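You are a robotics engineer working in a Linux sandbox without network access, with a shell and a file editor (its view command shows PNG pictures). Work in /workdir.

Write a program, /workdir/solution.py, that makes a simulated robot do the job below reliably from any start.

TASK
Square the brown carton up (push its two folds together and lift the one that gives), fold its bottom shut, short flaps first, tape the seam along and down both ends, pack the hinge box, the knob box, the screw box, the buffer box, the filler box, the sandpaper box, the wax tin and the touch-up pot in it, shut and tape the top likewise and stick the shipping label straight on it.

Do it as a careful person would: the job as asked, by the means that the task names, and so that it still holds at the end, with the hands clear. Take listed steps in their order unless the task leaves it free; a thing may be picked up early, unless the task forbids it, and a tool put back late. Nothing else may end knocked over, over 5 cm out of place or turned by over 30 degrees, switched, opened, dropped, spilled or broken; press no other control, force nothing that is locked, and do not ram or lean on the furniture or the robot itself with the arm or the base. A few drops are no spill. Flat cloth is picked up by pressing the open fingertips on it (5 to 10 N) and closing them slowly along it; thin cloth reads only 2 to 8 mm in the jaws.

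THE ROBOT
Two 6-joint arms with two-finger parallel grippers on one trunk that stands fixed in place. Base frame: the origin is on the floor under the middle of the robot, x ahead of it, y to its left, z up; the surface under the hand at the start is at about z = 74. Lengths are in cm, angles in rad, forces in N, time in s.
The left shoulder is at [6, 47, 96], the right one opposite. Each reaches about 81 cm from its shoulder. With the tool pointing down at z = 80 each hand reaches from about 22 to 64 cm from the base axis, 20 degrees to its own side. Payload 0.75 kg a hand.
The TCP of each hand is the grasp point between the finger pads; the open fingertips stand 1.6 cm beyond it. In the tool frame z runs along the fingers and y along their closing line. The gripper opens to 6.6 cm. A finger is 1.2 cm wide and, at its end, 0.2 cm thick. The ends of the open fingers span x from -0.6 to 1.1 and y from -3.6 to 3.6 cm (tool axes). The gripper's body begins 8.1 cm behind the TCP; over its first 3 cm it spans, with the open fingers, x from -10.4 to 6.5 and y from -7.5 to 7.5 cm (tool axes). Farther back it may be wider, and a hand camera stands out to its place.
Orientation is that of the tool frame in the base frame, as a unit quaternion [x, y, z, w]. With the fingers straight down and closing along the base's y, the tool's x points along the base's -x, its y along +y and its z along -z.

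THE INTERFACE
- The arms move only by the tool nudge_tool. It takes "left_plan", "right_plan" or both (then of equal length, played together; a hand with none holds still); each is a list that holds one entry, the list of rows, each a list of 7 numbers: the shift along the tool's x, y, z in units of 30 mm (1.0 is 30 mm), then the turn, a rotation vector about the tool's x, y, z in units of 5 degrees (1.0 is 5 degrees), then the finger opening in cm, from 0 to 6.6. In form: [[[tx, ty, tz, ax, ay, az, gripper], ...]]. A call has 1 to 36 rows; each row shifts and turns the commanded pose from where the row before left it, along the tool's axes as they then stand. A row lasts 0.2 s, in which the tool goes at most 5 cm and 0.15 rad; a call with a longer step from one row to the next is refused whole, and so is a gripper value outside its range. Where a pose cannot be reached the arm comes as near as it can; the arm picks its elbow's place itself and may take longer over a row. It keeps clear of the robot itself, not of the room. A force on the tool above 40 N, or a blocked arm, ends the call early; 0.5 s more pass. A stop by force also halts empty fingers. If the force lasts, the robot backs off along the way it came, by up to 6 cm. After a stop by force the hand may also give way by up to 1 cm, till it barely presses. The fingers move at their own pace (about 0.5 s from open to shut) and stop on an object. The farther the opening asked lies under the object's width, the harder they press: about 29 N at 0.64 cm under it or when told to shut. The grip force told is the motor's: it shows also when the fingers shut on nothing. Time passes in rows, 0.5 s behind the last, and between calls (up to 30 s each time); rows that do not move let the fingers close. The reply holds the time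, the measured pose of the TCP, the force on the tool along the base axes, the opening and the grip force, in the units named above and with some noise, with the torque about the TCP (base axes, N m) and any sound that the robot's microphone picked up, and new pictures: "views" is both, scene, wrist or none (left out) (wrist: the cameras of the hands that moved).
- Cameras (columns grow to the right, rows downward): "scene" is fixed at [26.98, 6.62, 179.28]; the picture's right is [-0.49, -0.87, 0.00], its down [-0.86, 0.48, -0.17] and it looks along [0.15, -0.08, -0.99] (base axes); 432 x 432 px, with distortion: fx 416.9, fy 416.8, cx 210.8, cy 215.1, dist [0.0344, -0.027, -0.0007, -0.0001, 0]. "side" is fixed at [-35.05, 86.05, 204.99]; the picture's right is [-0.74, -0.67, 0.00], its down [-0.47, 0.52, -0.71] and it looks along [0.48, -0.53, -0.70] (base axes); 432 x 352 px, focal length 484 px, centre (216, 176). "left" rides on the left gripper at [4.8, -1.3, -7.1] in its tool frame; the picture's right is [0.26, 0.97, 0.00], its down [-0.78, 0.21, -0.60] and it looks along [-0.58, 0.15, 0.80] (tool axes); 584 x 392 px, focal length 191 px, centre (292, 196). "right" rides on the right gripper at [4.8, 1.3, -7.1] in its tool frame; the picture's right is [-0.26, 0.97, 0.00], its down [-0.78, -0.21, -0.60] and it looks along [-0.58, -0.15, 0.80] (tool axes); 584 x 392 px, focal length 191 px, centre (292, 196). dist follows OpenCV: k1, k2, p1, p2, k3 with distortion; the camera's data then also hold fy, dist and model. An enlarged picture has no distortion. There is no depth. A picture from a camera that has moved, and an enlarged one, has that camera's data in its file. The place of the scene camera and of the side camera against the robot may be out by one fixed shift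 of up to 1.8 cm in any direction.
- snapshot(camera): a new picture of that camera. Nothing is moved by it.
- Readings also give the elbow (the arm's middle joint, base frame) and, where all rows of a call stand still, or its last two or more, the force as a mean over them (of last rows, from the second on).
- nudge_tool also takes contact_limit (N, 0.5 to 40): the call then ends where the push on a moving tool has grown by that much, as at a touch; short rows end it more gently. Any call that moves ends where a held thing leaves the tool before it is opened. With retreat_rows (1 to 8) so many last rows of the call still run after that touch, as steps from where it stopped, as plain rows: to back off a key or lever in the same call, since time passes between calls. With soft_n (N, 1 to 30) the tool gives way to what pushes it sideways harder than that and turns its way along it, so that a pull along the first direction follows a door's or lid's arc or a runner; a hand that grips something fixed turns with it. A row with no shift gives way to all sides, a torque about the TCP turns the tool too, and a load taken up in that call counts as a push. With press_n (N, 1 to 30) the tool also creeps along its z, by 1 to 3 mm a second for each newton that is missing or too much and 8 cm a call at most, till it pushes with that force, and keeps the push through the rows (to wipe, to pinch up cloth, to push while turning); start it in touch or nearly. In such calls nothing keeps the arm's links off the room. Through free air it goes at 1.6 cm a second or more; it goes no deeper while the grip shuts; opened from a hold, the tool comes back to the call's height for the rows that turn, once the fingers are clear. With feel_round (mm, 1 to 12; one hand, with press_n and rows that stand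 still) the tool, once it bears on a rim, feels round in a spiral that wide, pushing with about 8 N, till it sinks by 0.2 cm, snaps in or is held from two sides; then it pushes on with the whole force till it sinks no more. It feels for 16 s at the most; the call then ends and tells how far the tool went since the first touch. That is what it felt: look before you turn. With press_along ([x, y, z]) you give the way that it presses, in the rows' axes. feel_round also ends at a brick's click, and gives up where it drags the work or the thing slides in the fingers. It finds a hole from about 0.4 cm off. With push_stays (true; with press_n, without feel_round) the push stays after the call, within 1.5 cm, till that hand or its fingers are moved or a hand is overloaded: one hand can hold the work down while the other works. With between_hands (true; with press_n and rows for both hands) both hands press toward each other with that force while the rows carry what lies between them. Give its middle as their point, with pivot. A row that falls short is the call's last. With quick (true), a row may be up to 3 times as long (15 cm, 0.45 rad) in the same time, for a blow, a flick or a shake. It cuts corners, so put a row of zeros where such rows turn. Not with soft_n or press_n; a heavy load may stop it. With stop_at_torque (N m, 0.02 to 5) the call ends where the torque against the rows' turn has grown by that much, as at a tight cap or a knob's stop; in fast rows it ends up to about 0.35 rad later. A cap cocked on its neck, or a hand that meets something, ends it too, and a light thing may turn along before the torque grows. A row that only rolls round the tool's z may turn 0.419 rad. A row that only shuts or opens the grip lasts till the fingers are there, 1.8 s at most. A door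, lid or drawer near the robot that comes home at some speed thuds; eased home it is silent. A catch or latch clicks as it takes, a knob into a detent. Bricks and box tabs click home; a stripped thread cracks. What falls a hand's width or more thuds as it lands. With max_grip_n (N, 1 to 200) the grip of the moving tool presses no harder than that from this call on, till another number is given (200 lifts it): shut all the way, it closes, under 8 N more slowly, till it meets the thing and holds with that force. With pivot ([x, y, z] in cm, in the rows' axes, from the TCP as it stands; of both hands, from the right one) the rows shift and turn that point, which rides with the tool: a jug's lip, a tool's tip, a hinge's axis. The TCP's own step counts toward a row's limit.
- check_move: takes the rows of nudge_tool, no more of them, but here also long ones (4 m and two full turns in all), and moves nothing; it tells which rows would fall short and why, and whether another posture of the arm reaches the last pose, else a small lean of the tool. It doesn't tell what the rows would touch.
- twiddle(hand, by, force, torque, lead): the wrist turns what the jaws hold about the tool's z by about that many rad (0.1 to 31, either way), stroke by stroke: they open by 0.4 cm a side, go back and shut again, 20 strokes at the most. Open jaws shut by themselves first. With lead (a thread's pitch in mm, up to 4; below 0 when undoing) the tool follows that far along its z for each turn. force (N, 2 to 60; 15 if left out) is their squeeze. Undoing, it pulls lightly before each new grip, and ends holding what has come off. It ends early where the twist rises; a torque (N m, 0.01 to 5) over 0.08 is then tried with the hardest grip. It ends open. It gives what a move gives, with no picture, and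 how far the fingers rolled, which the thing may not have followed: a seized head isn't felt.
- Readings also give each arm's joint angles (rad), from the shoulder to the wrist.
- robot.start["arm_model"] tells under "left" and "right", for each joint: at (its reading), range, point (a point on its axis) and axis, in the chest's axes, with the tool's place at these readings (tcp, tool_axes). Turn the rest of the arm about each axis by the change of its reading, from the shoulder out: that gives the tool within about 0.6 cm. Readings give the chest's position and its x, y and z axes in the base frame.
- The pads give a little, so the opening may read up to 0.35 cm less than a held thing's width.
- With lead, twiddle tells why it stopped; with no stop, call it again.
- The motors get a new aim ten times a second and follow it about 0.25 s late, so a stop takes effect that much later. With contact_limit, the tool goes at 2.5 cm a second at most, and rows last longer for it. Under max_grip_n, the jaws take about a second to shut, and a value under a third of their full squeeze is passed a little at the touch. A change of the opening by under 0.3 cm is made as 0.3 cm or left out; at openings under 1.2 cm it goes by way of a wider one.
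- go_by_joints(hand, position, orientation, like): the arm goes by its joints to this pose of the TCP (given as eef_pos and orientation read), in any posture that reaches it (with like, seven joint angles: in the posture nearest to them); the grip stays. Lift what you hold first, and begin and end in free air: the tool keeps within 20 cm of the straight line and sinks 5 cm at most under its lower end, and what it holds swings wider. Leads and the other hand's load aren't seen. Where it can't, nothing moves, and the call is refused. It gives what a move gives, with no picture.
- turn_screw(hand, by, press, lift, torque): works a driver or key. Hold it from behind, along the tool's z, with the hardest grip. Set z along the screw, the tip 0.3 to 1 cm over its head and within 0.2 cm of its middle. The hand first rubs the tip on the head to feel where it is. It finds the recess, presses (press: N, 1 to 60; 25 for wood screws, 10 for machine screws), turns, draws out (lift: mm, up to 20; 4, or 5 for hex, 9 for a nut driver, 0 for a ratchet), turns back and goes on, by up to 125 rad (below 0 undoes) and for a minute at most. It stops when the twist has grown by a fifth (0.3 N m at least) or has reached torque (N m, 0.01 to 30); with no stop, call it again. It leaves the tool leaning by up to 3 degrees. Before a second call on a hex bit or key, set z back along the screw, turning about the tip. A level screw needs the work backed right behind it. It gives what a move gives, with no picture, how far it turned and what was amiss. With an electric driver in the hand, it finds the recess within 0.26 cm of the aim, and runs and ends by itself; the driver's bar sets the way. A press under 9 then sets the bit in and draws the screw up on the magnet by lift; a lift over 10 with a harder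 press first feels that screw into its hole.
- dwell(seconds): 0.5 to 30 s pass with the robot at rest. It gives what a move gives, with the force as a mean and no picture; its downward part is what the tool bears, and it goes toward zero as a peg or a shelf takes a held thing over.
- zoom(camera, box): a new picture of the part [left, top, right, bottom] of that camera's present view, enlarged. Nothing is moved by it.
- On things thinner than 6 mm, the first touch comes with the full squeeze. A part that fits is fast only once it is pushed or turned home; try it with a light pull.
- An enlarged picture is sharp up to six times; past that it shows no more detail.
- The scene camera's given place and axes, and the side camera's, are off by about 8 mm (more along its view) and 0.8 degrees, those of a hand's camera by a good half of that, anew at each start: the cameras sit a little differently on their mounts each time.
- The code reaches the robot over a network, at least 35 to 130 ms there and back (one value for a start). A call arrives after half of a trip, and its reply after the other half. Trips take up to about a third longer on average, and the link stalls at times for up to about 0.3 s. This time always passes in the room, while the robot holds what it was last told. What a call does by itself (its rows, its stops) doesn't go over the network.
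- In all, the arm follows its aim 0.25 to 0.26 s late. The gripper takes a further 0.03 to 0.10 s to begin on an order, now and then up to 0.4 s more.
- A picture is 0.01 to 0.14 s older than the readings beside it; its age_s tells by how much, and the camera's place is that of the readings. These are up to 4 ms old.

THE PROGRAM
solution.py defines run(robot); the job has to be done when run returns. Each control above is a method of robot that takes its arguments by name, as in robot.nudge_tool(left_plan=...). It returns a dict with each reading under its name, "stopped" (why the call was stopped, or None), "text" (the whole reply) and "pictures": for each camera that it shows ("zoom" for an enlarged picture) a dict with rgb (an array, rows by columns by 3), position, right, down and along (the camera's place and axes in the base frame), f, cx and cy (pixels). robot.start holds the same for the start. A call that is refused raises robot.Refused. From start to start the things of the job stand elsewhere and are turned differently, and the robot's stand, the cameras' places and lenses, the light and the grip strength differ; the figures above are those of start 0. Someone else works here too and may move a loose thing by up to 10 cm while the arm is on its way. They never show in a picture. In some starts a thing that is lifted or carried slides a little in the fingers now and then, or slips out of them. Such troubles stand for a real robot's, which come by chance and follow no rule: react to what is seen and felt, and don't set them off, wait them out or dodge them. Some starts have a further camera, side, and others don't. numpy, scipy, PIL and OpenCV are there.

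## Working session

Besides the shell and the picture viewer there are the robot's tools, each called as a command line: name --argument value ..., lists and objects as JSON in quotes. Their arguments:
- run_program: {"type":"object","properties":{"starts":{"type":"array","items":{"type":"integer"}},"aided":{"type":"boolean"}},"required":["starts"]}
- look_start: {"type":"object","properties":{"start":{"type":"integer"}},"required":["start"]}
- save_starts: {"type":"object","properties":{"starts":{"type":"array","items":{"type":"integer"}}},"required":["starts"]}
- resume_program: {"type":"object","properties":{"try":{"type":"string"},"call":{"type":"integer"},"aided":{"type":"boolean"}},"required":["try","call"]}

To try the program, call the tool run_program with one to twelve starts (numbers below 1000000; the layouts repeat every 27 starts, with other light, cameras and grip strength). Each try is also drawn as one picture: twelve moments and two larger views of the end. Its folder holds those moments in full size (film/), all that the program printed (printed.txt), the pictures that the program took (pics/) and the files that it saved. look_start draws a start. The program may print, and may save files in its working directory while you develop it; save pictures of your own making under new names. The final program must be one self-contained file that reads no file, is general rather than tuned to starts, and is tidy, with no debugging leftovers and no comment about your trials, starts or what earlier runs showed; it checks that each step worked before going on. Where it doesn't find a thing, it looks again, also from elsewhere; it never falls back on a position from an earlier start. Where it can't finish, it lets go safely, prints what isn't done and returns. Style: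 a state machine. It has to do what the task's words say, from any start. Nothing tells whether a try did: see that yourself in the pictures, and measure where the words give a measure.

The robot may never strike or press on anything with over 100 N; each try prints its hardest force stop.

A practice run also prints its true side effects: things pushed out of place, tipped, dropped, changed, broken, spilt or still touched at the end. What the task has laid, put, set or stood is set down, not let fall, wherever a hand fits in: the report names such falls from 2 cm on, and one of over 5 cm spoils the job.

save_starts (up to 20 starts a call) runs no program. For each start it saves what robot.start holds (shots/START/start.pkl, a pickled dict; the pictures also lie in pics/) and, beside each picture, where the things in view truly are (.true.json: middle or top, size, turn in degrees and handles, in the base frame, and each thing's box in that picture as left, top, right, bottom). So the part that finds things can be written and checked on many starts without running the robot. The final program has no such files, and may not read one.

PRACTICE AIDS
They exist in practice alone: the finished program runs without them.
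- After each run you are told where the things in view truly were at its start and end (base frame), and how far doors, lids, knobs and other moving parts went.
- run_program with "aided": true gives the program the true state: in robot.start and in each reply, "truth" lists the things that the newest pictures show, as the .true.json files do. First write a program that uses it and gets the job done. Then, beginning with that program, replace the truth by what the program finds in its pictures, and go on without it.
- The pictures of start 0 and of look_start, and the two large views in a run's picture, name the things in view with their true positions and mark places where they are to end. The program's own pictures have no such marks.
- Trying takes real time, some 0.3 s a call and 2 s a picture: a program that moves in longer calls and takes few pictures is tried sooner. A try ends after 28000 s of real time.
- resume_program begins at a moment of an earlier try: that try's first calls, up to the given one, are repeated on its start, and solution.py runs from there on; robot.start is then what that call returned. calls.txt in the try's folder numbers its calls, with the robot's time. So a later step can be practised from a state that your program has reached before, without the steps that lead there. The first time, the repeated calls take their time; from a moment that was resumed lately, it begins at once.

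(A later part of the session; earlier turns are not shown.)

```bash
cd /workdir && sed -n 420,906p src/e_job.py
```

```text
    def gives(self, plan, heights):
        """Squeezes the folds with the fingertips at these heights and lifts; lets go again unless the folds come closer."""
        left, right = self.arms.values()
        plan.heights = {hand: height - TABLE for hand, height in heights.items()}
        for out in (1.3, 0.9, 0.6, 0.3, 0):
            self.push(left=plan.stop(0, out), right=plan.lead(0, out))
            for hand, arm in self.arms.items():
                plan.heights[hand] += 0.7 * (heights[hand] - arm.tip[2]) * (out < 1)
        plan.squeeze = force = 0
        while force < 19 and plan.squeeze < 1.8:
            plan.squeeze = min(plan.squeeze + np.clip((22 - force) / 22, 0.2, 0.7), 2)
            self.push(left=plan.stop(0), right=plan.lead(0), speed=0.5)
            force = self.squeeze()
        flat, angles = np.linalg.norm(left.tip - right.tip), np.r_[1:9, 9:31:3]
        if flat > FOLD_A - FOLD_C - 1.2 and force > 8:
            self.push(left=list(map(plan.stop, angles)), right=list(map(plan.lead, angles)), speed=1.5)
            if np.linalg.norm(left.tip - right.tip) < flat - 0.8:
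                return True
            self.push(left=list(map(plan.stop, angles[::-2])), right=list(map(plan.lead, angles[::-2])), speed=2)
        self.push(left=plan.stop(0, 1.6), right=plan.lead(0, 1.6))
        return False

    def square(self):
        """Pushes the folds of a carton that gapes already further together."""
        angle = 87 - self.carton.shear
        blank = self.carton.foot @ Pose((0, 2 * WIDE * sind(self.carton.shear), 0))
        plan = plan_squaring(blank, angle, self.obstacles(self.carton, *self.items.values()), self.items.values())[1]
        self.make_room(plan.room())
        self.meet_folds(plan)
        plan.heights[LEFT] += self.feel_bench({LEFT: plan.stop_way()[1]})[LEFT] - TABLE
        self.push(left=plan.stop(angle, 1.3), right=plan.lead_way()[1], speed=1.5)
        self.push(left=plan.stop(angle), right=plan.lead(angle), speed=0.6)
        return self.bend(plan, angle)

    def bend(self, plan, angle):
        """Leads the fold so far past square that the carton stays square. Once the left hand has made way, only
        the right one's push from above keeps the carton from sliding; without that push the fold is let down again."""
        left, right = self.arms.values()
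        angles = np.linspace(angle, plan.STOPPED, 18)
        self.carton = plan.carton(85, plan.LAST)
        self.push(left=list(map(plan.stop, angles)), right=list(map(plan.lead, angles)), speed=1.5)
        while plan.start and plan.lower < 1.5 and not self.bears_down(RIGHT):
            plan.lower += 0.5
            self.push(right=plan.lead(plan.STOPPED))
        if not self.bears_down(RIGHT):
            plan.reached, self.carton = plan.STOPPED, plan.carton(35, plan.LAST)
            self.push(right=[*map(plan.lead, np.linspace(plan.STOPPED, 35, 10)), plan.lead(28, 2)], speed=2)
            self.push(left=left.goal + plan.blank.R @ vec(0, 3, 9), right=right.goal.ahead(-9), speed=2)
            return "assess"
        self.push(left=[left.goal + plan.blank.R @ way for way in (vec(0, 1, 2), vec(0, 4, 9))], speed=2)
        self.park(LEFT)
        self.push(right=list(map(plan.lead, np.linspace(plan.STOPPED, plan.LAST, 14))), speed=1.5)
        self.robot.dwell(seconds=7)
        plan.reached = plan.LAST
        self.push(right=[*map(plan.lead, np.linspace(plan.LAST, 84, 12)), plan.lead(84).ahead(-7)], speed=1.5)
        return "assess"

    def bears_down(self, hand):
        return (self.arms[hand].pose.p - self.arms[hand].goal.p)[2] > 0.55

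    def likely_cartons(self):
        """How the carton may lie or stand, given what is done."""
        last = self.carton
        if "taping the bottom" in self.undone and last.stance == LYING:
            return [last.sheared(shear) for shear in (last.shear, 10, 45, 80)]
        if "turning the carton over" in self.undone and "taping the bottom" not in self.undone:
            return [last, Carton(BOTTOM_UP, *last.values[:3], 0, 90, 90, 90, 90), Carton(UPRIGHT, *last.values[:3])]
        standing = [last, *(last.folded(short, short, long, long) for short, long in ((0, 0), (88, 0), (88, 50), (88, 88)))]
        if "shutting the bottom" in self.undone:
            return standing + [Carton(LYING, *last.values[:2], yaw) for yaw in (0, 45)]
        return standing

    def assess(self):
        """Looks how the carton lies or stands and picks the step that comes next."""
        self.measure_carton(*self.likely_cartons())
        carton, angle = self.carton, 90 - self.carton.shear
        if carton.stance == LYING:
            if angle > 76:
                self.tick("squaring the carton")
                return "stand"
            if angle > 13:
                return "square"
            self.blank.pose, self.carton = carton.foot @ Pose((0, 2 * WIDE * cosd(angle), 0)), None
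            self.on_bench.append(self.blank)
            return "clear"
        if carton.stance == BOTTOM_UP and "taping the bottom" not in self.undone:
            return "turn_over"
        if carton.stance == UPRIGHT:
            self.tick("turning the carton over")
            if "packing" in self.undone:
                return "pack"
            if "taping the top" not in self.undone:
                return "take_label" if self.label_style is None else "press_label"
        return self.next_fold()

    def next_fold(self):
        flaps, (cm, degrees) = self.carton.flaps, self.carton.foot.gap(self.work @ Pose(R=rz(-2.5)))
        if max(flaps[2:]) < 25 and (min(flaps[:2]) < 45 or cm > 2.5 or degrees > 5):
            return "fold_short"
        if min(flaps[2:]) < 33:
            return "fold_long"
        self.tick("shutting the {}")
        return "fetch_gun"

    def stand(self):
        """Stands the carton bottom up."""
        self.make_room()
        self.park(RIGHT)
        plan = plan_standing(self.carton, self.work, self.obstacles(self.carton))[1]
        near, grasp = plan.approach()
        self.travel(LEFT, near, 4)
        self.motion.settle(LEFT)
        self.go(left=grasp, speed=1.5)
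        self.jaws(left=0)
        self.carton = plan.goal
        carry = plan.carry()
        self.push(left=carry[0], speed=1.5)
        self.push(left=carry[1:], speed=2, spin=5)
        self.push(left=[plan.goal.top @ plan.held, plan.goal.top @ plan.pinch + -0.2 * EZ])
        self.jaws(left=3)
        self.push(left=self.arms[LEFT].goal.ahead(-6), speed=2)
        self.measure_carton(Carton(BOTTOM_UP, *plan.goal.values[:3], plan.carton.shear))
        return self.next_fold()

    def fold_short(self):
        """Folds both short flaps far in and, holding by them, moves the carton to where it is taped."""
        carton = self.carton
        for hand in SIDE:
            self.travel(hand, short_pusher(carton, hand, -3, 15), 6.4)
        self.go(**{hand: short_pusher(carton, hand, -2.5, 6) for hand in SIDE})
        self.push(**{hand: [short_pusher(carton, hand, *step, squared=ramp(k, 0, 6) * (hand == RIGHT))
                            for k, step in enumerate(SHORT_ARC)] for hand in SIDE})
        for arm in self.arms.values():
            arm.grip = 4.5
        self.push(**{hand: short_pusher(carton, hand, 2.6, -4.3, 4.5, hand == RIGHT) for hand in SIDE})
        self.jaws(left=0, right=0)
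        stance, first = carton.stance, carton.top
        self.carton = goal = Carton(stance, *self.work.p[:2], heading(self.work.R[:, 0]), 0, 85, 85, 0, 0)
        lift = 0.8 * EZ * (stance == BOTTOM_UP)
        tops = [first.toward(goal.top, part) + lift * (part < 1) for part in np.linspace(0.1, 1, 10)]
        self.push(**{hand: [top @ first.inv() @ arm.goal for top in tops] for hand, arm in self.arms.items()}, spin=3)
        self.robot.dwell(seconds=15 if stance == UPRIGHT else 4)
        self.jaws(left=5, right=5)
        self.push(**{hand: [arm.goal + 4 * EZ, arm.goal + goal.top.R @ vec(0, -3 * SIDE[hand], 15)]
                     for hand, arm in self.arms.items()}, speed=2)
        self.measure_carton(goal, goal.folded(20, 85, 0, 0), goal.folded(85, 20, 0, 0))
        return self.next_fold()

    def fold_long(self):
        """Creases both long flaps over the short ones."""
        top = self.carton.top
        first = dict(zip((RIGHT, LEFT), np.clip(self.carton.flaps[2:], -15, 40)))
        for hand in SIDE:
            self.travel(hand, long_pusher(top, hand, first[hand], 3, shift=(0, -9 * SIDE[hand], 5)), 6.4)
        self.go(**{hand: long_pusher(top, hand, first[hand], 1.5) for hand in SIDE})
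        self.push(**{hand: [long_pusher(top, hand, angle) for angle in np.linspace(first[hand], 95, 8)] for hand in SIDE}, speed=1.2)
        self.robot.dwell(seconds=10)
        self.push(**{hand: [*(long_pusher(top, hand, angle) for angle in (75, 60, 45)),
                            long_pusher(top, hand, 40, 1, shift=(0, -7 * SIDE[hand], 5))] for hand in SIDE}, speed=2)
        self.measure_carton(self.carton.folded(88, 88, 50, 50), loose=(0, 0, 12, 12))
        return self.next_fold()

    def fetch_gun(self):
        """Takes the tape gun by its handle, lightly at first, so that it swings till it hangs against the hand."""
        arm, planned = self.arms[RIGHT], self.gun.pose
        grip = plan_gun_grip(planned, self.gun_home, self.obstacles(self.gun))
        self.travel(RIGHT, planned @ grip + 13 * EZ, 5)
        self.locate(self.gun, self.see(RIGHT))
        if max(self.gun.pose.gap(planned)[0] - 2, self.gun.pose.gap(planned)[1] - 8) > 0:
            return "fetch_gun"
        grasp = self.gun.pose @ grip
        self.travel(RIGHT, grasp + 6 * EZ, 5)
        self.motion.settle(RIGHT)
        self.go(right=grasp, speed=1.2)
        self.motion.jaws(rows=7, right=0, max_grip_n=14)
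        if not self.holds(RIGHT, 1.6, 3):
            raise Trouble("the fingers missed the tape gun")
        self.on_bench.remove(self.gun)
        self.taken = self.gun, RIGHT, self.gun_home @ grip
        arm.load = GUN_HANGING.inv() @ GUN
        self.push(right=[grasp + self.gun.pose.R @ vec(-4, 0, up) for up in (12, 18)], speed=1.2)
        self.motion.jaws(rows=4, right=0, max_grip_n=200)
        return "tape"

    def measure_gun(self):
        """Shows the gun to the left camera; returns the tool's pose in the gun's frame, or None if it hangs awry."""
        top, arm = self.carton.top, self.arms[RIGHT]
        self.travel(RIGHT, gun_at(top, vec(0, -9, 9), 5) @ GUN_HANGING)
        self.motion.settle(RIGHT)
        target = arm.pose @ GUN_HANGING.inv() @ ((ROLL + ROLLER) / 2)
        views = []
        for x in (-8, 1):
            views += self.look_at(LEFT, target, [target + top.R @ vec(x, y, z) for y in (25, 28) for z in (2, 8)])
        hanging, match = fit_hanging_gun(views, self.gun, arm.pose, GUN_HANGING)
        return hanging if match > 0.55 and hanging.gap(GUN_HANGING)[1] < 8 else None

    def tape(self):
        """Rolls the tape up one end wall, along the seam and down the other, and tears it off on the blade."""
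        top, left, hanging = self.carton.top, self.arms[LEFT], self.measure_gun()
        if hanging is None:
            return "return_gun"
        gun = Taping(self, hanging)
        self.travel(LEFT, seam_holder(top, 10), OPEN)
        self.push(left=seam_holder(top, -1.8))
        self.travel(RIGHT, gun.tool(vec(0, -16.5, 0), -20))
        near = gun.lay(NEAR_END)
        gun.lead(((0, -14.8, -0.5), -18), ((0, -14.5, 3.3), -10))

        def make_way():
            self.go(left=[left.goal + 5 * EZ, left.goal + top.R @ vec(3.5, 2, 7), long_pusher(top, LEFT, 90, 3, 3)])
            self.push(left=long_pusher(top, LEFT, 90, -2.8, 3))

        gun.lay(SEAM, make_way)
        gun.lead(((0.8, 11.5, 2.8), 22), ((1, 14.8, 2.5), 50))
        far = gun.lay(FAR_END)
        self.passes[self.carton.stance] += 1
        if near and far and not gun.broken and gun.lengths >= FAR_END.lengths - self.passes[self.carton.stance]:
            self.tick("taping the {}")
        self.carton = self.carton.folded(90, 90, 90, 90)
        gun.tear_off()
        gun.lead(((0, 16, -3.5), 25), ((0, 16, 4), 20))
        self.push(left=[left.goal + 5 * EZ, left.goal + vec(-3, 16, 14)], right=[gun.tool(vec(0, 8, 6), 10)], speed=3)
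        return "return_gun"

    def return_gun(self):
        """Lays the gun back; it turns level again as it comes down."""
        self.park(LEFT)
        grasp = self.taken[2]
        self.travel(RIGHT, grasp + 17 * EZ)
        self.push(right=[grasp + 11.5 * EZ, grasp])
        self.arms[RIGHT].load = self.taken = None
        self.jaws(right=5)
        self.gun.pose = self.gun_home
        self.on_bench.append(self.gun)
        self.push(right=grasp + 13 * EZ, speed=2.5)
        self.locate(self.gun, self.see(RIGHT))
        return "check_seam"

    def check_seam(self):
        self.measure_carton(self.carton.folded(90, 90, 88, 88), self.carton.folded(90, 90, 50, 50), loose=(0, 0, 12, 12))
        if min(self.carton.flaps[2:]) < 62:
            self.untick("taping the {}")
        if self.step("taping the {}") in self.undone:
            return self.next_fold()
        self.carton = self.carton.folded(90, 90, 90, 90)
        return "turn_over" if self.carton.stance == BOTTOM_UP else "take_label"

    def turn_over(self):
        """Squeezes the carton between both hands, turns it upright and sets it down for packing."""
        self.make_room()
        left, right = self.arms.values()
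        bottom, goal, middle, out = self.carton.top @ Pose(R=ry(180)), self.packing, Pose((0, 0, 6.5)), -0.9

        def carry(*steps, **options):
            nonlocal out
            way = [squeezers(pose, out, *style) for pose, *style in steps]
            self.push(**{hand: [poses[hand] for poses in way] for hand in SIDE}, **options)
            strain = np.linalg.norm(left.tip - right.tip) - np.linalg.norm(left.goal.ahead(TIP).p - right.goal.ahead(TIP).p)
            out += np.clip((self.squeeze() - 18) / 60 + (strain - 2.1) / 4, -0.4, 0.4)

        for hand, pose in squeezers(bottom, 4, 1).items():
            self.travel(hand, pose + 8 * EZ, 5)
        self.go(**squeezers(bottom, 1.8, 1))
        self.motion.settle(LEFT, RIGHT)
        for _ in range(2):
            carry((bottom, 1), speed=0.8)
        lifted = bottom @ middle + 1.8 * EZ
        swung = Pose((*goal.p[:2], lifted.p[2]), goal.R @ ry(180))
        high = Pose((*goal.p[:2], TABLE + 20), swung.R)
        carry((lifted @ middle.inv(), 1))
        for parts in np.linspace(0.1, 1, 10).reshape(2, -1):
            carry(*[(lifted.toward(swung, part) @ middle.inv(), 1 - part) for part in parts], speed=1.5, spin=5)
        carry((high @ middle.inv(),), speed=1.5)
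        self.carton = Carton(UPRIGHT, *goal.p[:2], heading(goal.R[:, 0]))
        for angles in np.arange(10, 181, 10).reshape(2, -1):
            carry(*[(high @ Pose(R=ry(angle)) @ middle.inv(),) for angle in angles], speed=3)
        carry((goal + 6.5 * EZ,), speed=1.5)
        for parts in np.linspace(1 / 6, 1, 6).reshape(2, -1):
            carry(*[(goal + (6.5 - 4.5 * part) * EZ, 0, part) for part in parts], speed=1.5, spin=4)
        sag = (left.pose.p - left.goal.p + right.pose.p - right.goal.p) / 2
        carry((goal + (0.3 * EZ - sag), 0, 1), speed=0.8)
        self.push(**squeezers(goal, 1.8, 0, 1), speed=0.8)
        self.go(**squeezers(goal + 12 * EZ, 7, 0, 1))
        self.measure_carton(self.carton)
        self.tick("turning the carton over")
        return "pack"

    def squeeze(self):
        left, right = self.arms.values()
        return (left.force - right.force) @ unit(left.tip - right.tip) / 2

    def free_places(self, item):
        """The slots left for the item, each with its place in the carton; the last flat item goes on the hinge box."""
        for slot in SLOTS[item.name]:
            if slot == ON_TOP and len(self.packed) == len(self.items) - 1 and slot not in self.filled:
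                x, y, _ = np.clip(self.packed["hinge box"].p, (2, -1.5, 0), (4.2, 1.5, 0))
                yield slot, (x - 0.5, y, FLOOR + self.items["hinge box"].height)
            elif slot != ON_TOP and slot not in self.filled:
                yield slot, (slot[0], slot[1] * (11.1 - item.length / 2), FLOOR)

    def pack(self):
        """Packs the next item that can be taken well: the flat ones go under the short flaps, the tall ones between."""
        waiting = [self.items[name] for name in SLOTS if name not in self.packed]
        if not waiting:
            self.tick("packing")
            self.measure_carton(self.carton)
            return "fold_short"
        plans = []
        for item in waiting:
            obstacles, places = self.obstacles(item), list(self.free_places(item))
            picks = places and pick_options(item, obstacles)
            for slot, place in places:
                merit, pick, style = plan_packing(item, picks, self.carton.foot, place, obstacles)
                plans.append((merit - 2 * self.balked[item.name, slot], pick, style, item, slot, place))
            if any(plan[0] > 2.5 for plan in plans):
                break
        merit, pick, style, item, slot, place = max(plans, key=lambda plan: plan[0])
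        fresh = {plan[3] for plan in plans} - self.moved
        if merit < 0.5 and fresh or pick is None:
            self.moved.add(self.set_aside(fresh or waiting))
        elif self.pick(item, *pick):
            self.balked[item.name, slot] += 1
            self.stow(item, pick, place, style)
            self.filled.add(slot)
            self.check_stowed(item, pick.hand)
        return "pack"

    def stow(self, item, pick, place, style):
        hand, foot = pick.hand, self.carton.foot
        over, inside, release = way_into(foot, hand, place, in_slot(foot, item, place, *style) @ item_grip(item, pick.pitch))
        self.travel(hand, over)
        self.push(**{hand: inside}, speed=2)
        if self.arms[hand].pose.gap(self.arms[hand].goal)[0] > 1.6:
            self.push(**{hand: over}, speed=2)
            raise Trouble(f"the {item.name} does not go in")
        self.motion.settle(hand)
        self.lower(hand, release + 0.3 * EZ)
        self.let_go(item, hand, 1.2)
        item.pose = foot @ Pose(place, rz(90))
        self.packed[item.name] = foot.inv() @ item.pose
        self.push(**{hand: [inside, over]}, speed=2)

    def check_stowed(self, item, hand):
        """Looks where the item has come to stand; if that is far from its place, the carton may have shifted."""
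        pose, match = refit(self.see(hand), item)
        if match < FOUND or pose.gap(item.pose)[0] > 1.8:
            self.measure_carton(self.carton)
        if match > FOUND:
            self.packed[item.name] = self.carton.foot.inv() @ pose

    def take_label(self):
        """Pinches the label's free end and lifts it off the feeder."""
        self.park(LEFT)
        target = self.label.pose @ self.label.mark
        self.locate(self.label, self.look_at(RIGHT, target, eyes_above(RIGHT, target, 20)))
        feeder = self.label.blocks()[:1]
        swing, pitch, facing = plan_label(self.label.pose, self.carton.top, self.obstacles(self.label, self.carton) + feeder,
                                          self.carton.blocks())[1]
        sheet = self.label.pose + FEEDER_HIGH * EZ
        pinch, back = label_tool(sheet, swing, pitch), sheet.R @ rz(swing) @ -EX
        self.travel(RIGHT, pinch + 3.5 * back + 6 * EZ, 2.5, 1)
        self.go(right=pinch + 3.5 * back, speed=2)
        self.motion.settle(RIGHT)
        self.go(right=pinch, speed=1)
        self.jaws(right=0)
        self.push(right=pinch + 1.5 * EZ, speed=0.6)
        self.push(right=[pinch + back + 5 * EZ, pinch + 4 * back + 12 * EZ], speed=1.2)
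        self.on_bench.remove(self.label)
        self.fixed += feeder
        self.label_style = swing, facing
        return "lay_label"

    def lay_label(self):
        """Lowers the label's drooping far end onto the top, lays the rest after it and draws the fingers off."""
        swing, facing = self.label_style

        def tool(*step):
            return label_tool(label_place(self.carton.top, facing), swing, *step)

        self.arms[RIGHT].load = label_tool(Pose(), swing, 0).inv() @ patch(-LABEL_LONG, LABEL_LONG, -LABEL_WIDE, LABEL_WIDE)
        self.travel(RIGHT, tool(*LABEL_OVER), posture=1)
        self.arms[RIGHT].load = None
        self.motion.settle(RIGHT)
        self.see(RIGHT)
        self.push(right=[tool(*step) for step in LABEL_WAY[:2]], speed=1.2)
        self.push(right=[tool(*step) for step in LABEL_WAY[2:]], speed=0.6, spin=3)
        self.arms[RIGHT].grip = 1.4
        self.motion.move(right=[tool(25, 1.1)] * 3, free=False)
        self.push(right=tool(*LABEL_OFF[0]), speed=0.5)
        self.push(right=[tool(*step) for step in LABEL_OFF[1:]], speed=1.5)
        return "press_label"

    def press_label(self):
        """Presses the label down from end to end and looks that it lies straight."""
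        top = self.carton.top
        sheet = self.find_laid_label()
        self.park(LEFT)
        dabs = [sheet @ tip_at((x, 0, 0), axes(-EZ, sheet.R.T @ top.R @ -EX)) for x in (4, 0, -4)]
        self.travel(RIGHT, dabs[0] + 5 * EZ, 2.6)
        for dab in dabs:
            self.go(right=dab + 1.5 * EZ, speed=2)
            self.push(right=[dab + -1.1 * EZ] * 3, speed=0.8)
            self.push(right=dab + 1.5 * EZ)
        self.go(right=dabs[-1] + 8 * EZ)
        if abs(wrap(heading((top.inv() @ self.find_laid_label()).R[:, 1]), 90)) > 10:
            raise Trouble("the label lies askew")
        self.tick("labelling")
        return "finish"

    def find_laid_label(self):
        laid, target = Label(), self.carton.top @ vec(3, 0, 0)
        laid.pose = label_place(self.carton.top, 1) + -FEEDER_HIGH * EZ
        pose, match = refit(self.look_at(LEFT, target, eyes_above(LEFT, target, 26)), laid)
        if match < FOUND:
            self.on_bench.append(self.label)
            self.label_style = None
            raise Trouble("the label is not on the carton")
        return pose + FEEDER_HIGH * EZ

    def finish(self):
        self.park(RIGHT, LEFT)
        return "done"

    def holder(self):
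        """The hand that holds something, if any; notes a thing that has slipped out as lost."""
        if self.taken:
            thing, hand, _ = self.taken
            if self.holds(hand, 1.2, OPEN):
                return hand
            thing.pose = on_table(*self.arms[hand].tip[:2], thing.yaw)
            self.arms[hand].load = self.taken = None
            self.on_bench.append(thing)
            self.lost.append(thing)
        return None

    def unhand(self):
        """Lays back what a hand still holds and takes both hands clear."""
        holder = self.holder()
        free = [hand for hand in SIDE if hand != holder]
        self.jaws(**{hand: np.clip(round(self.arms[hand].opening + 1.2, 1), 3, OPEN) for hand in free}, max_grip_n=200)
        for hand in SIDE:
            self.draw_back(hand)
        self.park(*free)
        if self.holder():
            thing, holder, grasp = self.taken
            if thing is self.gun:
                self.return_gun()
            else:
                self.put_down(thing, holder, grasp, thing.pose)
        self.park(*SIDE)

    def recover(self):
        """After trouble: frees the hands and finds out anew where things are."""
        if self.clutter is None:
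            return "survey"
        self.unhand()
        while self.lost:
            self.locate(self.lost[0])
            self.lost.pop(0)
        if self.carton is not None:
            return "assess"
        self.locate(self.blank)
        return "clear"

    def give_up(self):
        """Lets go safely."""
        if self.clutter is not None:
            self.unhand()
        return "done"


MOST_VISITS = {"survey": 2, "clear": 12, "pack": 40, "assess": 16, "recover": 14, "fold_short": 8, "give_up": 3}


def run(robot):
    job, state, visits = Job(robot), "survey", Counter()
    while state != "done":
        visits[state] += 1
        if visits[state] > MOST_VISITS.get(state, 6):
            state = "done" if state == "give_up" else "give_up"
            continue
        try:
            state = getattr(job, state)()
        except (Trouble, robot.Refused) as trouble:
            print(f"{state}: {trouble}")
            state = state if state == "give_up" else "recover"
    print("Not done: " + ", ".join(job.undone) if job.undone else "The carton is packed, sealed and labelled.")
```

```bash
cd /workdir && cat src/d_plan.py
```

```text
# ---------------------------------------------------------------- rating ways

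BENCH_TOP = Block("bench", Pose((70, 0, TABLE - 4)), (48, 100, 4))
STAND = Block("robot's stand", Pose((0, 0, 70)), (15.5, 70, 13.5))
MAST = Block("robot's mast", Pose((-24, 0, 110)), (9, 8, 50))
SLEEVE = 3.2 * np.vstack([np.eye(3), -np.eye(3)])
PLENTY = 4.0


def clearance(points, obstacles):
    """The least distance of the points from the obstacles, PLENTY at most."""
    low, high, least = points.min(axis=0) - PLENTY, points.max(axis=0) + PLENTY, PLENTY
    for obstacle in obstacles:
        if (obstacle.low < high).all() and (obstacle.high > low).all():
            near = points[((points > obstacle.low - least) & (points < obstacle.high + least)).all(axis=1)]
            least = max(-1, min(least, obstacle.distance(near).min(initial=PLENTY)))
    return least


def arm_points(hand, q, opening, load=None):
    elbow, wrist, tool = chain(hand, q)
    forearm = (np.linspace(elbow, wrist, 9)[:, None] + SLEEVE).reshape(-1, 3)
    return np.vstack([tool @ hull(opening), forearm, *([] if load is None else [tool @ load])])


def arm_blocks(arm):
    elbow, wrist, tool = chain(arm.hand, arm.q)
    parts = [fingers(arm.grip), *BODY.values(), *([] if arm.load is None else [arm.load])]
    forearm = Block("other arm", Pose((elbow + wrist) / 2, axes(wrist - elbow, EZ + 0.1 * EX)), (3.5, 3.5, FOREARM / 2))
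    return [forearm] + [Block.around("other arm", tool, part) for part in parts]


def ease(q):
    """Degrees left before the arm is at a limit, stretched, folded or straight in its wrist."""
    return min(slack(q), abs(q[4]) - 12, 165 - q[2], q[2] - 36)


def soft(share):
    """A merit that is full at 1 and falls steeply under 0.3."""
    return min(share, 1) - 4 * max(0.3 - share, 0)


def rate(hand, poses, opening=0, obstacles=(), posture=0, enough=1.5):
    """The merit of a row of tool poses, 2 at best and under 0 if the arm or the room hardly allow them."""
    path = [postures(hand, poses[0])[0][posture]]
    for pose in poses[1:]:
        path.append(inverse(hand, pose, path[-1]))
    least = min(map(ease, path))
    if least < -3:
        return 5 * least / 8 - 6
    room = min(clearance(arm_points(hand, q, opening), obstacles) for q in path) if obstacles else PLENTY
    merits = soft(least / 8), soft(room / enough)
    return sum(merits) if min(merits) > 0 else min(merits) + min(max(merits), 0)


def best_of(options, merit):
    """The highest merit among the options, and that option."""
    return max(((merit(*option), option) for option in options), key=lambda pair: pair[0])


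def joint_line(*stops):
    path = []
    for a, b in zip(stops, stops[1:]):
        path += list(np.linspace(a, b, int(np.max(np.abs(b - a) / vec(4, 4, 5, 7, 7, 8))) + 2)[1:])
    return path


def raised(hand, q, height):
    """The posture with the wrist at least so high and the tool turned the same."""
    _, wrist, tool = chain(hand, q)
    out = wrist - shoulder(hand)
    up = max(out[2], height - shoulder(hand)[2])
    inward = min(1, np.sqrt(max(56 ** 2 - up ** 2, 0)) / np.hypot(*out[:2]))
    return np.clip(inverse(hand, tool + (np.r_[out[:2] * inward, up] - out), q), JOINT_LOW + 5, JOINT_HIGH - 5)


def route(arm, goal, obstacles):
    """A path of joint angles to the goal that keeps clear of the obstacles."""
    hand, start = arm.hand, arm.aim + arm.offsets

    def room(q):
        return clearance(arm_points(hand, q, arm.grip, arm.load), obstacles)

    def shortfall(path):
        ends = [forward(hand, q).p for q in (start, goal)]
        for q in path:
            away = [np.linalg.norm(forward(hand, q).p - end) for end in ends]
            yield min(2.2, *(have - 0.3 + cm / 6 for have, cm in zip(end_room, away))) - room(q)

    def detours():
        yield []
        for height in (104, 110, 116, 123, 130):
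            up, down = raised(hand, start, height), raised(hand, goal, height)
            yield from ([up], [down], [up, down])
        dice = np.random.default_rng(0)
        for _ in range(120):
            height = dice.uniform(105, 132)
            middle = start + (goal - start) * dice.uniform(0, 1, 6) + dice.normal(0, 1, 6) * vec(14, 10, 12, 12, 14, 0)
            yield [raised(hand, q, height) for q in (start, np.clip(middle, JOINT_LOW + 8, JOINT_HIGH - 15), goal)]

    end_room, least, best = (room(start), room(goal)), np.inf, None
    for stops in detours():
        path, worst = joint_line(start, *stops, goal), 0
        for lack in shortfall(path):
            worst = max(worst, lack)
            if worst >= least:
                break
        else:
            least, best = worst, path
            if worst == 0:
                break
    if least > 2:
        raise NoWay(f"the {hand} arm has no free way")
    return best


# ---------------------------------------------------------------- looking

def stance(x, y, z, head, pitch, roll=0):
    return tip_at((x, y, z), rz(head) @ ry(-pitch) @ DOWN @ rz(roll))


SURVEY = [(stance(31, 15, 103, -30, -5), stance(31, -15, 103, 30, -5)),
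          (stance(34, 32, 106, 5, 0), stance(36, -42, 102, -10, 0)),
          (stance(47, 28, 106, -70, 35, -45), stance(48, -36, 104, 80, 35, 50)),
          (stance(55, 17, 99, -10, 18), stance(58, -26, 99, 10, 18)),
          (stance(44, 13, 95, 25, 8), stance(44, -14, 95, -25, 8)),
          (stance(30, 14, 92, -15, 50), stance(30, -14, 92, 15, 50)),
          (stance(24, 20, 112, 25, 30, 40), stance(24, -20, 112, -25, 30, -40)),
          (stance(38, 11, 110, -75, 30), stance(38, -11, 110, 75, 30))]
PARKED = {hand: stance(28, -33 * side, 110, 50 * side, 0) for hand, side in SIDE.items()}
LENS, CLEAR_VIEW = vec(4.8, 0, -7.1), 9


def vantage(arm, target, eyes, obstacles):
    """The merit and pose of the best way to have the target in clear view from one of these places."""
    def pose(eye, roll):
        R = axes(target - eye, shoulder(arm.hand) - eye - 20 * EZ) @ rz(roll) @ ry(CLEAR_VIEW)
        return Pose(eye - R @ LENS, R)

    def merit(eye, roll):
        change = np.abs(postures(arm.hand, pose(eye, roll))[0][0] - arm.q).max()
        return rate(arm.hand, [pose(eye, roll)], OPEN, obstacles, enough=PLENTY) - change / 400

    value, option = best_of(product(eyes, range(-90, 91, 30)), merit)
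    return value, pose(*option)


def eyes_above(hand, target, distance):
    home = heading(shoulder(hand) - target)
    return [target + rz(home + aside) @ ry(lean) @ EZ * distance for lean in (10, 30, 50) for aside in (-40, 0, 40)]


# ---------------------------------------------------------------- squaring and standing up

class Squaring:
    """The left fingers stop fold A while the right ones lead fold C up and over, so far that the carton springs
    back to square; on the way it is pushed `shift` to the right. A flat carton only gives if the tips of the shut
    fingers squeeze it right on its two crease lines. One that gapes is met at the angle `start`."""

    STOPPED, LAST = 92, 137
    CREASES = {LEFT: 0.25, RIGHT: 0.9}

    def __init__(self, blank, start, shift, x=0.0):
        self.blank, self.start, self.shift, self.x = blank, start, shift, x
        self.stop_style, self.lead_style = (27, 27, 0), (-25 if start else 22, 0)
        self.heights, self.squeeze = dict(self.CREASES), 0.8 if start else 1.65
        self.reached = self.lower = 0

    def frame(self, angle):
        return self.blank @ Pose((0, -self.shift * ramp(max(angle, self.reached), max(self.start, 56), self.STOPPED), 0))

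    def carton(self, angle, reached=0):
        frame = self.frame(max(angle, reached))
        return Carton(LYING, *(frame @ vec(0, -2 * WIDE * cosd(angle), 0))[:2], heading(frame.R[:, 0]), 90 - angle)

    def press(self, angle):
        """How far each hand aims into the carton."""
        more = 0 if self.start else (self.squeeze - 1.65) / 2
        return np.interp(angle, (12, 30, 50), (self.squeeze, 0.8 + more, 0.4 + more / 2))

    def stop(self, angle, out=None):
        least, most, pitch = self.stop_style
        R = ry(-pitch * ramp(angle, 20, 60)) @ rx(-np.clip(angle - 43, least, most)) @ DOWN
        _, y, z = (tip_at((0, 0, 0), R) @ hull(0)).T
        inside = (-y - z / np.tan(np.radians(max(angle, 20))))[z < 2 * WIDE * sind(max(angle, 20))].max()
        rise = 1.1 * ramp(angle, 42, 56)
        out = max(inside, 0.2) + (-self.press(angle) if out is None else out) - rise * cosd(angle) / sind(max(angle, 20))
        height = self.heights[LEFT] - 0.3 * ramp(angle, 15, 40) + rise
        return self.frame(angle) @ tip_at((self.x, FOLD_A + out, height), R)

    def lead(self, angle, out=None):
        """The fingertips in the crease of fold C or, if the carton gapes, the fingers' slanting side against it."""
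        tilt, pitch = self.lead_style
        along = vec(0, -cosd(angle), sind(angle))
        ridge = vec(self.x, HINGE_B, 0.3) + 17.1 * along
        ridge += unit(vec(self.x, FOLD_A, 0.3) - ridge) * (self.press(angle) if out is None else -out)
        if self.start:
            tilt, touch = np.interp(angle, (15, 45, 92), (10, 0, tilt)), vec(0.25, 0.95, -0.4)
            ridge -= along * (np.interp(angle, (45, 85, 105, 135), (0, 0.9, 0.9, 0.2)) + self.lower * ramp(angle, 135, 105))
        else:
            tilt, touch = np.interp(angle, (30, 90, 150), (tilt, 24, 18)), TIP * EZ
            ridge += vec(0, -0.2, np.interp(angle, (0, 6), (self.heights[RIGHT] - 0.3, 0)))
            ridge -= along * np.interp(angle, (8, 40, 85, 105, 135), (0, 0.4, 0.9, 0.9, 0.2))
        return self.frame(angle) @ Pose(ridge, ry(-pitch * ramp(angle, 30, 90)) @ rx(tilt) @ DOWN) @ Pose(-touch)

    def angles(self, last, step):
        return np.linspace(self.start, last, int((last - self.start) / step) + 2)

    def stop_way(self):
        beside = self.stop(self.start, 1.3) + -self.CREASES[LEFT] * EZ
        return [beside + 7 * EZ, beside, *map(self.stop, self.angles(self.STOPPED, 16))]

    def lead_way(self):
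        beside = self.lead(self.start, 2.2) if self.start else self.lead(0, 1.3) + -self.CREASES[RIGHT] * EZ
        return [beside + 7 * EZ, beside, *map(self.lead, self.angles(self.LAST, 20))]

    def sweep(self):
        angles = self.angles(self.LAST + 3, 10)
        return np.vstack([self.carton(max(a, 3)).points() for a in angles] + [self.carton(60, self.LAST).points()])

    def room(self):
        """The points near the bench that the carton and the hands pass through."""
        hands = [pose @ hull(0) for pose in self.stop_way()[1::2]] + [self.lead_way()[1] @ hull(0)]
        points = np.vstack([self.sweep(), *hands])
        return points[points[:, 2] < TABLE + 9]

    def choose_styles(self, obstacles):
        def left(*style):
            self.stop_style = style
            return rate(LEFT, self.stop_way(), 0, obstacles, enough=1.2) + (style[0] + style[1]) / 200 - style[2] / 100

        def right(*style):
            self.lead_style = style
            return rate(RIGHT, self.lead_way(), 0, obstacles) - abs(style[0] - leans[0]) / 40 - style[1] / 100 + 0.2

        tilts = [(27, 40), (27, 27)] + [(14, 36), (14, 20)] * bool(self.start)
        leans = (-25, -17) if self.start else (27, 20)
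        a, self.stop_style = best_of([(*tilt, pitch) for tilt in tilts for pitch in (0, 15)], left)
        b, self.lead_style = best_of(product(leans, (0, 12, 24, 34)), right)
        return min(a, b) + (a + b) / 4


def plan_squaring(blank, start, obstacles, goods=(), slide=False):
    """The merit and the plan. The goods can be set aside and, with `slide`, the flat carton be slid to a better
    place first; it should come to lie where both arms work well."""
    def place(pull, push, shift):
        plan = Squaring(blank @ Pose((-pull, push, 0)), start, shift)
        x, y, _ = plan.frame(plan.LAST).p
        room = plan.room()
        effort = (pull + push) / 15 + 0.5 * bool(pull + push) + shift / 60
        effort += 0.4 * sum(clearance(room, good.blocks()) < 0.9 for good in goods)
        return 1.5 * soft(clearance(room, obstacles) / 1.4) - abs(x - 40) / 25 - abs(y + 10) / 25 - effort, plan

    slides = product((0, 3, 6, 9), (0, 2.5, 4.5, 6.5)) if slide else [(0, 0)]
    places = [place(*way, shift) for way in slides for shift in range(0, 25, 3)]
    plans = [(merit - abs(x) / 20, Squaring(plan.blank, start, plan.shift, x))
             for merit, plan in sorted(places, key=lambda pair: -pair[0])[:8] for x in (0, -2.5, 2)]
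    return max(((merit + plan.choose_styles(obstacles), plan) for merit, plan in plans), key=lambda pair: pair[0])


def plan_sliding(blank, goal, obstacles):
    """The hand and its way that drag the flat carton along under the open fingertips."""
    def way(hand, roll, pitch):
        R = ry(-pitch) @ DOWN @ rz(roll)
        return [pose @ tip_at((0, HINGE_B + 3.5, 0), R) for pose in (blank, blank.toward(goal, 1.25))]

    options = product(SIDE, (0, -45, 45, -90, 90), (0, 15))
    option = best_of(options, lambda *o: rate(o[0], [way(*o)[0] + 7 * EZ, *way(*o)], 5, obstacles) - abs(o[1]) / 300 - o[2] / 30)[1]
    return option[0], way(*option)


def end_tool(hand, tilt):
    """The tool closing across the seam, tilted from straight down to point away from this hand's end."""
    return axes((0, SIDE[hand] * sind(tilt), -cosd(tilt)), (0, -SIDE[hand], 0))


class Standing:
    """The left hand pinches the upper long flap of the lying carton and stands the carton on its other flaps."""

    MIDDLE = Pose((0, 0, -HIGH))

    def __init__(self, carton, goal, swing, lift, early):
        self.carton, self.goal, self.lift, self.early = carton, goal, lift, early
        self.pinch = Pose((WIDE, 1, 7.4), end_tool(LEFT, swing))
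        self.held = flap_pose(Pose(), 0, 1, -4) @ flap_pose(Pose(), 0, 1, 0).inv() @ self.pinch

    def approach(self):
        grasp = self.carton.top @ self.pinch
        return [grasp + self.carton.foot.R @ vec(-4.5, 2.5, 0.4), grasp]

    def tops(self):
        first, last = self.carton.top @ self.MIDDLE + self.lift * EZ, self.goal.top @ self.MIDDLE + 5 * EZ
        return [Pose(first.toward(last, min(1, part * self.early)).p, first.toward(last, part).R) @ self.MIDDLE.inv()
                for part in np.linspace(0, 1, 11)]

    def carry(self):
        return [top @ self.held for top in self.tops()]

    def merit(self, obstacles):
        body = self.carton.top.inv() @ self.carton.points()
        room = min(clearance(top @ body, obstacles) for top in self.tops())
        return min(rate(LEFT, [*self.approach(), *self.carry(), self.goal.top @ self.pinch], 4, obstacles), 2 * soft(room / 2.5))


def plan_standing(carton, work, obstacles):
    def plan(swing, lift, early, yaw):
        return Standing(carton, Carton(BOTTOM_UP, *work.p[:2], yaw), swing, lift, early)

    merit, option = best_of(product((35, 25, 45, 55), (10, 13), (1, 2.5), (45, 35)),
                            lambda *o: plan(*o).merit(obstacles) - abs(o[0] - 35) / 100 - o[1] / 100 - o[2] / 50 + o[3] / 100)
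    return merit, plan(*option)


# ---------------------------------------------------------------- flaps and tape

SHORT_ARC = [(6 * sind(a) - 0.3 * cosd(a), 6 * cosd(a) + 0.2 * sind(a)) for a in range(0, 61, 10)] + \
            [(5.3, 2), (5.3, 1), (5.2, 0), (4.8, -1), (4.3, -2.5), (3.6, -4)]


def short_pusher(carton, hand, inward, up, gap=6.4, squared=0.0):
    """The inner fingertip so far in from this hand's short flap's hinge; the outer finger straddles the wall."""
    side = SIDE[hand]
    hinge = Pose((WIDE, -side * LONG, 0), rz(-carton.shear * (1 - squared))) @ Pose((-WIDE, 0, 0), rz(90 - 90 * side))
    return carton.top @ hinge @ tip_at((2.5, inward - gap / 2, up), ry(-15) @ DOWN)


def long_pusher(top, hand, angle, out=0.0, radius=6.3, shift=(0, 0, 0)):
    """The open fingertips on this hand's long flap."""
    side = -SIDE[hand]
    flap = flap_pose(top @ Pose(4 * EY), 0, side, angle)
    tilt, twist = (45, np.interp(angle, (0, 80), (-28, 0))) if hand == LEFT else (33, 0)
    R = turn(flap.R[:, 0], twist) @ top.R @ rz(90 + 90 * side) @ ry(-tilt) @ DOWN
    return tip_at(flap @ vec(0.5 + out, 0, radius) + top.R @ shift, R)


def seam_holder(top, up):
    """The open left hand, a finger on each long flap."""
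    return top @ tip_at((0, 7, up), end_tool(LEFT, 35))


GUN_GRIP = Pose((-4.1, -1.7, GUN_HIGH - 0.55), DOWN @ rz(180))
GUN_HANGING = Pose((-5.1, -1.7, -1.35), axes((0.735, 0, -0.68), EX))
# The stretches aim off the seam by as much as the arm and the gun give way under the push.
Stretch = namedtuple("Stretch", "first last normal depth leans lengths")
NEAR_END = Stretch(vec(-0.1, -13.6, -3.1), vec(-0.5, -13.6, -0.1), -EY, 1.9, (-20, -20), 2)
SEAM = Stretch(vec(-0.55, -12, 1.4), vec(0.8, 10.8, 1.4), EZ, 0.8, (-12, -12, -5, 16), 14)
FAR_END = Stretch(vec(1.1, 13.6, 0.3), vec(1.4, 13.6, -2.7), EY, 2.0, (66, 66), 17)


def gun_at(top, point, lean, skew=0):
    """The gun with its roller at this point of the carton's top frame, its handle leaning toward +y.
    At the far end it is skewed toward the arm."""
    R = ry(-skew * ramp(lean, 16, 45)) @ rx(-lean) @ np.c_[-EZ, -EY, -EX]
    return top @ Pose(point - R @ ROLLER, R)


def plan_skew(top, hanging):
    def merit(skew):
        q = postures(RIGHT, gun_at(top, FAR_END.first + EY, FAR_END.leans[0], skew) @ hanging)[0][0]
        return min((q[2] - 36) / 3, slack(q)) - skew / 10

    return max(range(0, 15, 2), key=merit)


def plan_gun_grip(gun, home, obstacles):
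    """The tool's pose in the gun's frame for taking it where it lies and laying it back at `home`."""
    def grip(twist, pitch):
        return Pose(GUN_GRIP.p, ry(-pitch) @ rz(twist) @ GUN_GRIP.R)

    def merit(twist, pitch):
        way = [grip(twist, pitch) + up for up in (vec(0, 0, 0), 5 * EZ, vec(-4, 0, 14))]
        reach = min(rate(RIGHT, [place @ pose for pose in way], 5, obstacles) for place in (gun, home))
        return reach - abs(twist) / 20 - abs(pitch) / 30

    return grip(*best_of(product((0, -6, 6, -12, 12), (0, -8, 8)), merit)[1])


# ---------------------------------------------------------------- turning over

def squeezers(bottom, out, aslant=0.0, steep=0.0):
    """Both hands on the end walls; `bottom` lies in the taped bottom, z toward the top."""
    poses = {}
    for hand, swing, pitch in ((LEFT, 41 * aslant, 25 * steep - 12 * aslant), (RIGHT, 24 * aslant, 22 * steep)):
        side, lean = SIDE[hand], rx(-SIDE[hand] * pitch) @ rz(swing)
        up = EZ * 2.5 * (1 if pitch >= 0 else -1)
        tip = vec(0, -side * (LONG + out + 0.5 * abs(sind(swing))), 6.4) + up - lean @ up
        poses[hand] = bottom @ tip_at(tip, lean @ axes((0, side, 0), EX))
    return poses


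def needed_room(work, packing):
    """Points that the carton and the hands pass just over the bench once the carton stands."""
    outline = patch(-WIDE, WIDE, -LONG, LONG) + 1.5 * EZ
    points = [work.toward(packing, part) @ outline for part in np.linspace(0, 1, 8)]
    points += [pose @ hull(5) for out in (0, 1.8) for pose in squeezers(packing, out, 0, 1).values()]
    points = np.vstack(points)
    return points[points[:, 2] < TABLE + 6]


# ---------------------------------------------------------------- goods

FLOOR, HOVER = 0.6, 6.0
LONG_ENDS, SHORT_ENDS, ON_TOP = [(3.5, 1), (3.5, -1)], [(-3.5, 1), (-3.5, -1)], (3, 0)
SLOTS = {"filler box": LONG_ENDS, "sandpaper box": LONG_ENDS, "buffer box": [*SHORT_ENDS, ON_TOP],
         "wax tin": [*SHORT_ENDS, ON_TOP], "screw box": [*SHORT_ENDS, ON_TOP], "hinge box": [(3.7, 0)],
         "knob box": [(-3.7, 0.3), (-3.7, -0.3)], "touch-up pot": [(-3.7, 0.3), (-3.7, -0.3)]}
Pick = namedtuple("Pick", "hand pitch yaw lean")


def item_grip(item, pitch, yaw=0.0, lean=0.0):
    """The tool in the item's frame, closing across its width."""
    R = rz(yaw) @ rx(lean) @ ry(-pitch) @ DOWN
    tips = max(0.6 + 2.6 * abs(sind(lean)), item.height - 2.3) + 0.3 * abs(sind(pitch))
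    return Pose(EZ * (tips - TIP * R[2, 2]) + R[:, 1] * R[2, 1] * (item.height / 2 - tips - TIP) - 0.25 * R[:, 0], R)


def wide_for(item, spare=2.2):
    return round(min(OPEN, item.width + spare), 1)


def pick_options(item, obstacles):
    """For each hand and pitch, the best way to take the item with its merit, best first."""
    period = 15 if item.round else 90 if item.length < item.width + 0.5 else 180
    found = []
    for hand, pitch in product(SIDE, range(-48, 49, 6)):
        def merit(yaw, off, lean):
            grasp = item.pose @ item_grip(item, pitch, yaw + off, lean)
            above = [grasp, grasp + 4 * EZ]
            return rate(hand, above, wide_for(item, 2.2 + abs(off) / 20), obstacles, enough=1.2) - abs(off) / 30 - abs(lean) / 15

        value, style = best_of(product(range(0, 360, period), [0] if item.round else (0, -12, 12, -24, 24), [0]), merit)
        if value < 0.8 and not item.round:
            value, style = best_of(product(range(0, 360, period), (0, -12, 12, -24, 24), (0, -9, 9, -17, 17)), merit)
        if value > -0.2:
            found.append((value - abs(pitch) / 80, Pick(hand, pitch, style[0] + style[1], style[2])))
    return sorted(found, reverse=True)


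def in_slot(foot, item, place, facing, lean, nod):
    """The held item's frame at its place; it leans so that the hand stays between the flaps."""
    x, y, z = place
    R = ry(-np.sign(x) * lean) @ rz(-90 * facing) @ ry(-nod)
    return foot @ Pose((x, y, z + item.width / 2 * sind(lean) + item.length / 2 * abs(sind(nod))), R)


def way_into(foot, hand, place, release):
    """Tool poses from over the carton's flaps down to the release."""
    over = Pose(foot @ vec(0, place[1] * 0.3, 24), release.R)
    for _ in range(10):
        if ease(postures(hand, over)[0][0]) < 4:
            over = Pose(over.p, turn(np.cross(EZ, shoulder(hand) - over.p), 4) @ over.R)
    return [over, release + (8.5 - place[2]) * EZ, release]


def plan_packing(item, picks, foot, place, obstacles):
    """The merit, the best of the picks and the way of holding the item at its place (facing, lean, nod)."""
    def merit(pick, facing, lean, nod):
        release = in_slot(foot, item, place, facing, lean, nod) @ item_grip(item, pick.pitch)
        way = [release + (8.5 - place[2]) * part * EZ for part in (0, 0.5, 1)]
        return rate(pick.hand, way, wide_for(item, 1.2), obstacles, enough=0.7) - abs(nod) / 25 - lean / 100

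    found = (-np.inf, None, None)
    for taking, pick in picks:
        if taking + 1.85 + min(taking, 1.85) > found[0]:
            placing, style = best_of(product([pick], (1, -1), (15, 19, 23), (0, -8, 8, -14, 14)), merit)
            found = max(found, (taking + placing + min(taking, placing), pick, style[1:]), key=lambda one: one[0])
    return found


def plan_setting_aside(item, busy, clutter, obstacles):
    """The merit, the pick and the held item's frame at a free place, away from the `busy` points."""
    places = np.mgrid[24:66:1.5, -60:44:1.5, TABLE + 1:TABLE + 2].reshape(3, -1).T
    free = np.min([cKDTree(busy[:, :2]).query(places[:, :2])[0] + 0.5, clutter.margin(places) + 1,
                   *(obstacle.distance(places) for obstacle in obstacles)], axis=0) - np.hypot(item.length, item.width) / 2

    found = (-np.inf, None, None)
    for taking, pick in pick_options(item, obstacles)[:10]:
        stretch = np.linalg.norm((places - shoulder(pick.hand))[:, :2], axis=1)
        liking = 1.5 * np.minimum(free / 2.5, 1) - np.maximum(stretch - 52, 0) / 14 - np.maximum(26 - stretch, 0) / 10
        liking -= np.linalg.norm(places - item.pose.p, axis=1) / 150
        liking[(free < 0.3) | (stretch > 57 + 20 * abs(sind(pick.pitch)))] = -np.inf
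        for _ in range(5):
            k = liking.argmax()
            if taking + 2 + min(taking, 2) + liking[k] <= found[0]:
                break
            spot, outward = places[k, :2], heading(places[k] - shoulder(pick.hand))

            def merit(aside):
                release = on_table(*spot, outward + aside) @ item_grip(item, pick.pitch)
                return rate(pick.hand, [release, release + 4 * EZ], wide_for(item), obstacles) - abs(wrap(aside, 180)) / 90

            placing, (aside,) = best_of(product(range(-180, 180, 30)), merit)
            found = max(found, (taking + placing + min(taking, placing) + liking[k], pick, on_table(*spot, outward + aside)),
                        key=lambda one: one[0])
            liking[np.linalg.norm(places - places[k], axis=1) < 5] = -np.inf
    return found


def plan_dragging(item, obstacles):
    """The merit, the hand and its way that drag the item toward that hand's shoulder under the fingertips."""
    outline = item.pose @ patch(-item.length / 2, item.length / 2, -item.width / 2, item.width / 2) + 1.5 * EZ

    def way(hand, aside, pitch, swing):
        home = heading(shoulder(hand) - item.pose.p)
        first = tip_at(item.pose.p + (item.height - 0.9) * EZ, rz(home + 180 + swing) @ ry(-pitch) @ DOWN)
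        return [first + HOVER * EZ, first, first + 8 * rz(home + aside)[:, 0]]

    def merit(hand, aside, pitch, swing):
        poses = way(hand, aside, pitch, swing)
        room = min(clearance(outline + (poses[2].p - poses[1].p) * part, obstacles) + 1.5 - 1.5 * part for part in (0.3, 0.6, 1))
        return rate(hand, poses, 2, obstacles) + 2 * soft(room / 3) - abs(aside) / 90 - pitch / 100 - abs(swing) / 100

    value, option = best_of(product(SIDE, range(-80, 81, 20), (10, 25, 40, 52), (0, -30, 30)), merit)
    return value, option[0], way(*option)


# ---------------------------------------------------------------- the label

LABEL_OVER = (15, 12, 1.2)
LABEL_WAY = [(15, 6, 1.2), (15, 4.3, 1.2), (17, 3, 0.55), (21, 1.5, 0.1), (25, 0.5, 0)]
LABEL_OFF = [(25, 1.1, -2), (27, 2.5, -3.5), (38, 7, -3.5)]


def label_tool(sheet, swing, pitch, up=0.0, ahead=0.0):
    """The tool that pinches the free end of a label lying at `sheet`."""
    return sheet @ tip_at((1.5 - LABEL_LONG + ahead, 0, up), rz(swing) @ ry(pitch) @ axes(EX, EY))


def label_place(top, facing):
    return top @ Pose((3.8, 0, 0.3), rz(90 * facing))


def plan_label(label, top, obstacles, carton):
    """The merit, the swing and pitch at which the right hand takes the label, and the way it faces on the carton."""
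    sheet = label + FEEDER_HIGH * EZ

    def merit(swing, pitch, facing):
        pinch = label_tool(sheet, swing, pitch)
        back = sheet.R @ rz(swing) @ -EX
        laying = [label_tool(label_place(top, facing), swing, *step) for step in (LABEL_OVER, *LABEL_WAY[::4], *LABEL_OFF)]
        return min(rate(RIGHT, [pinch + 3.5 * back, pinch, pinch + 4 * back + 11 * EZ], 2.5, obstacles + carton, 1, 1.0),
                   rate(RIGHT, laying, 0, obstacles, 1)) - abs(swing) / 80 - abs(pitch - 15) / 50

    return best_of(product(range(-50, 71, 10), (15, 21, 27), (-1, 1)), merit)
```

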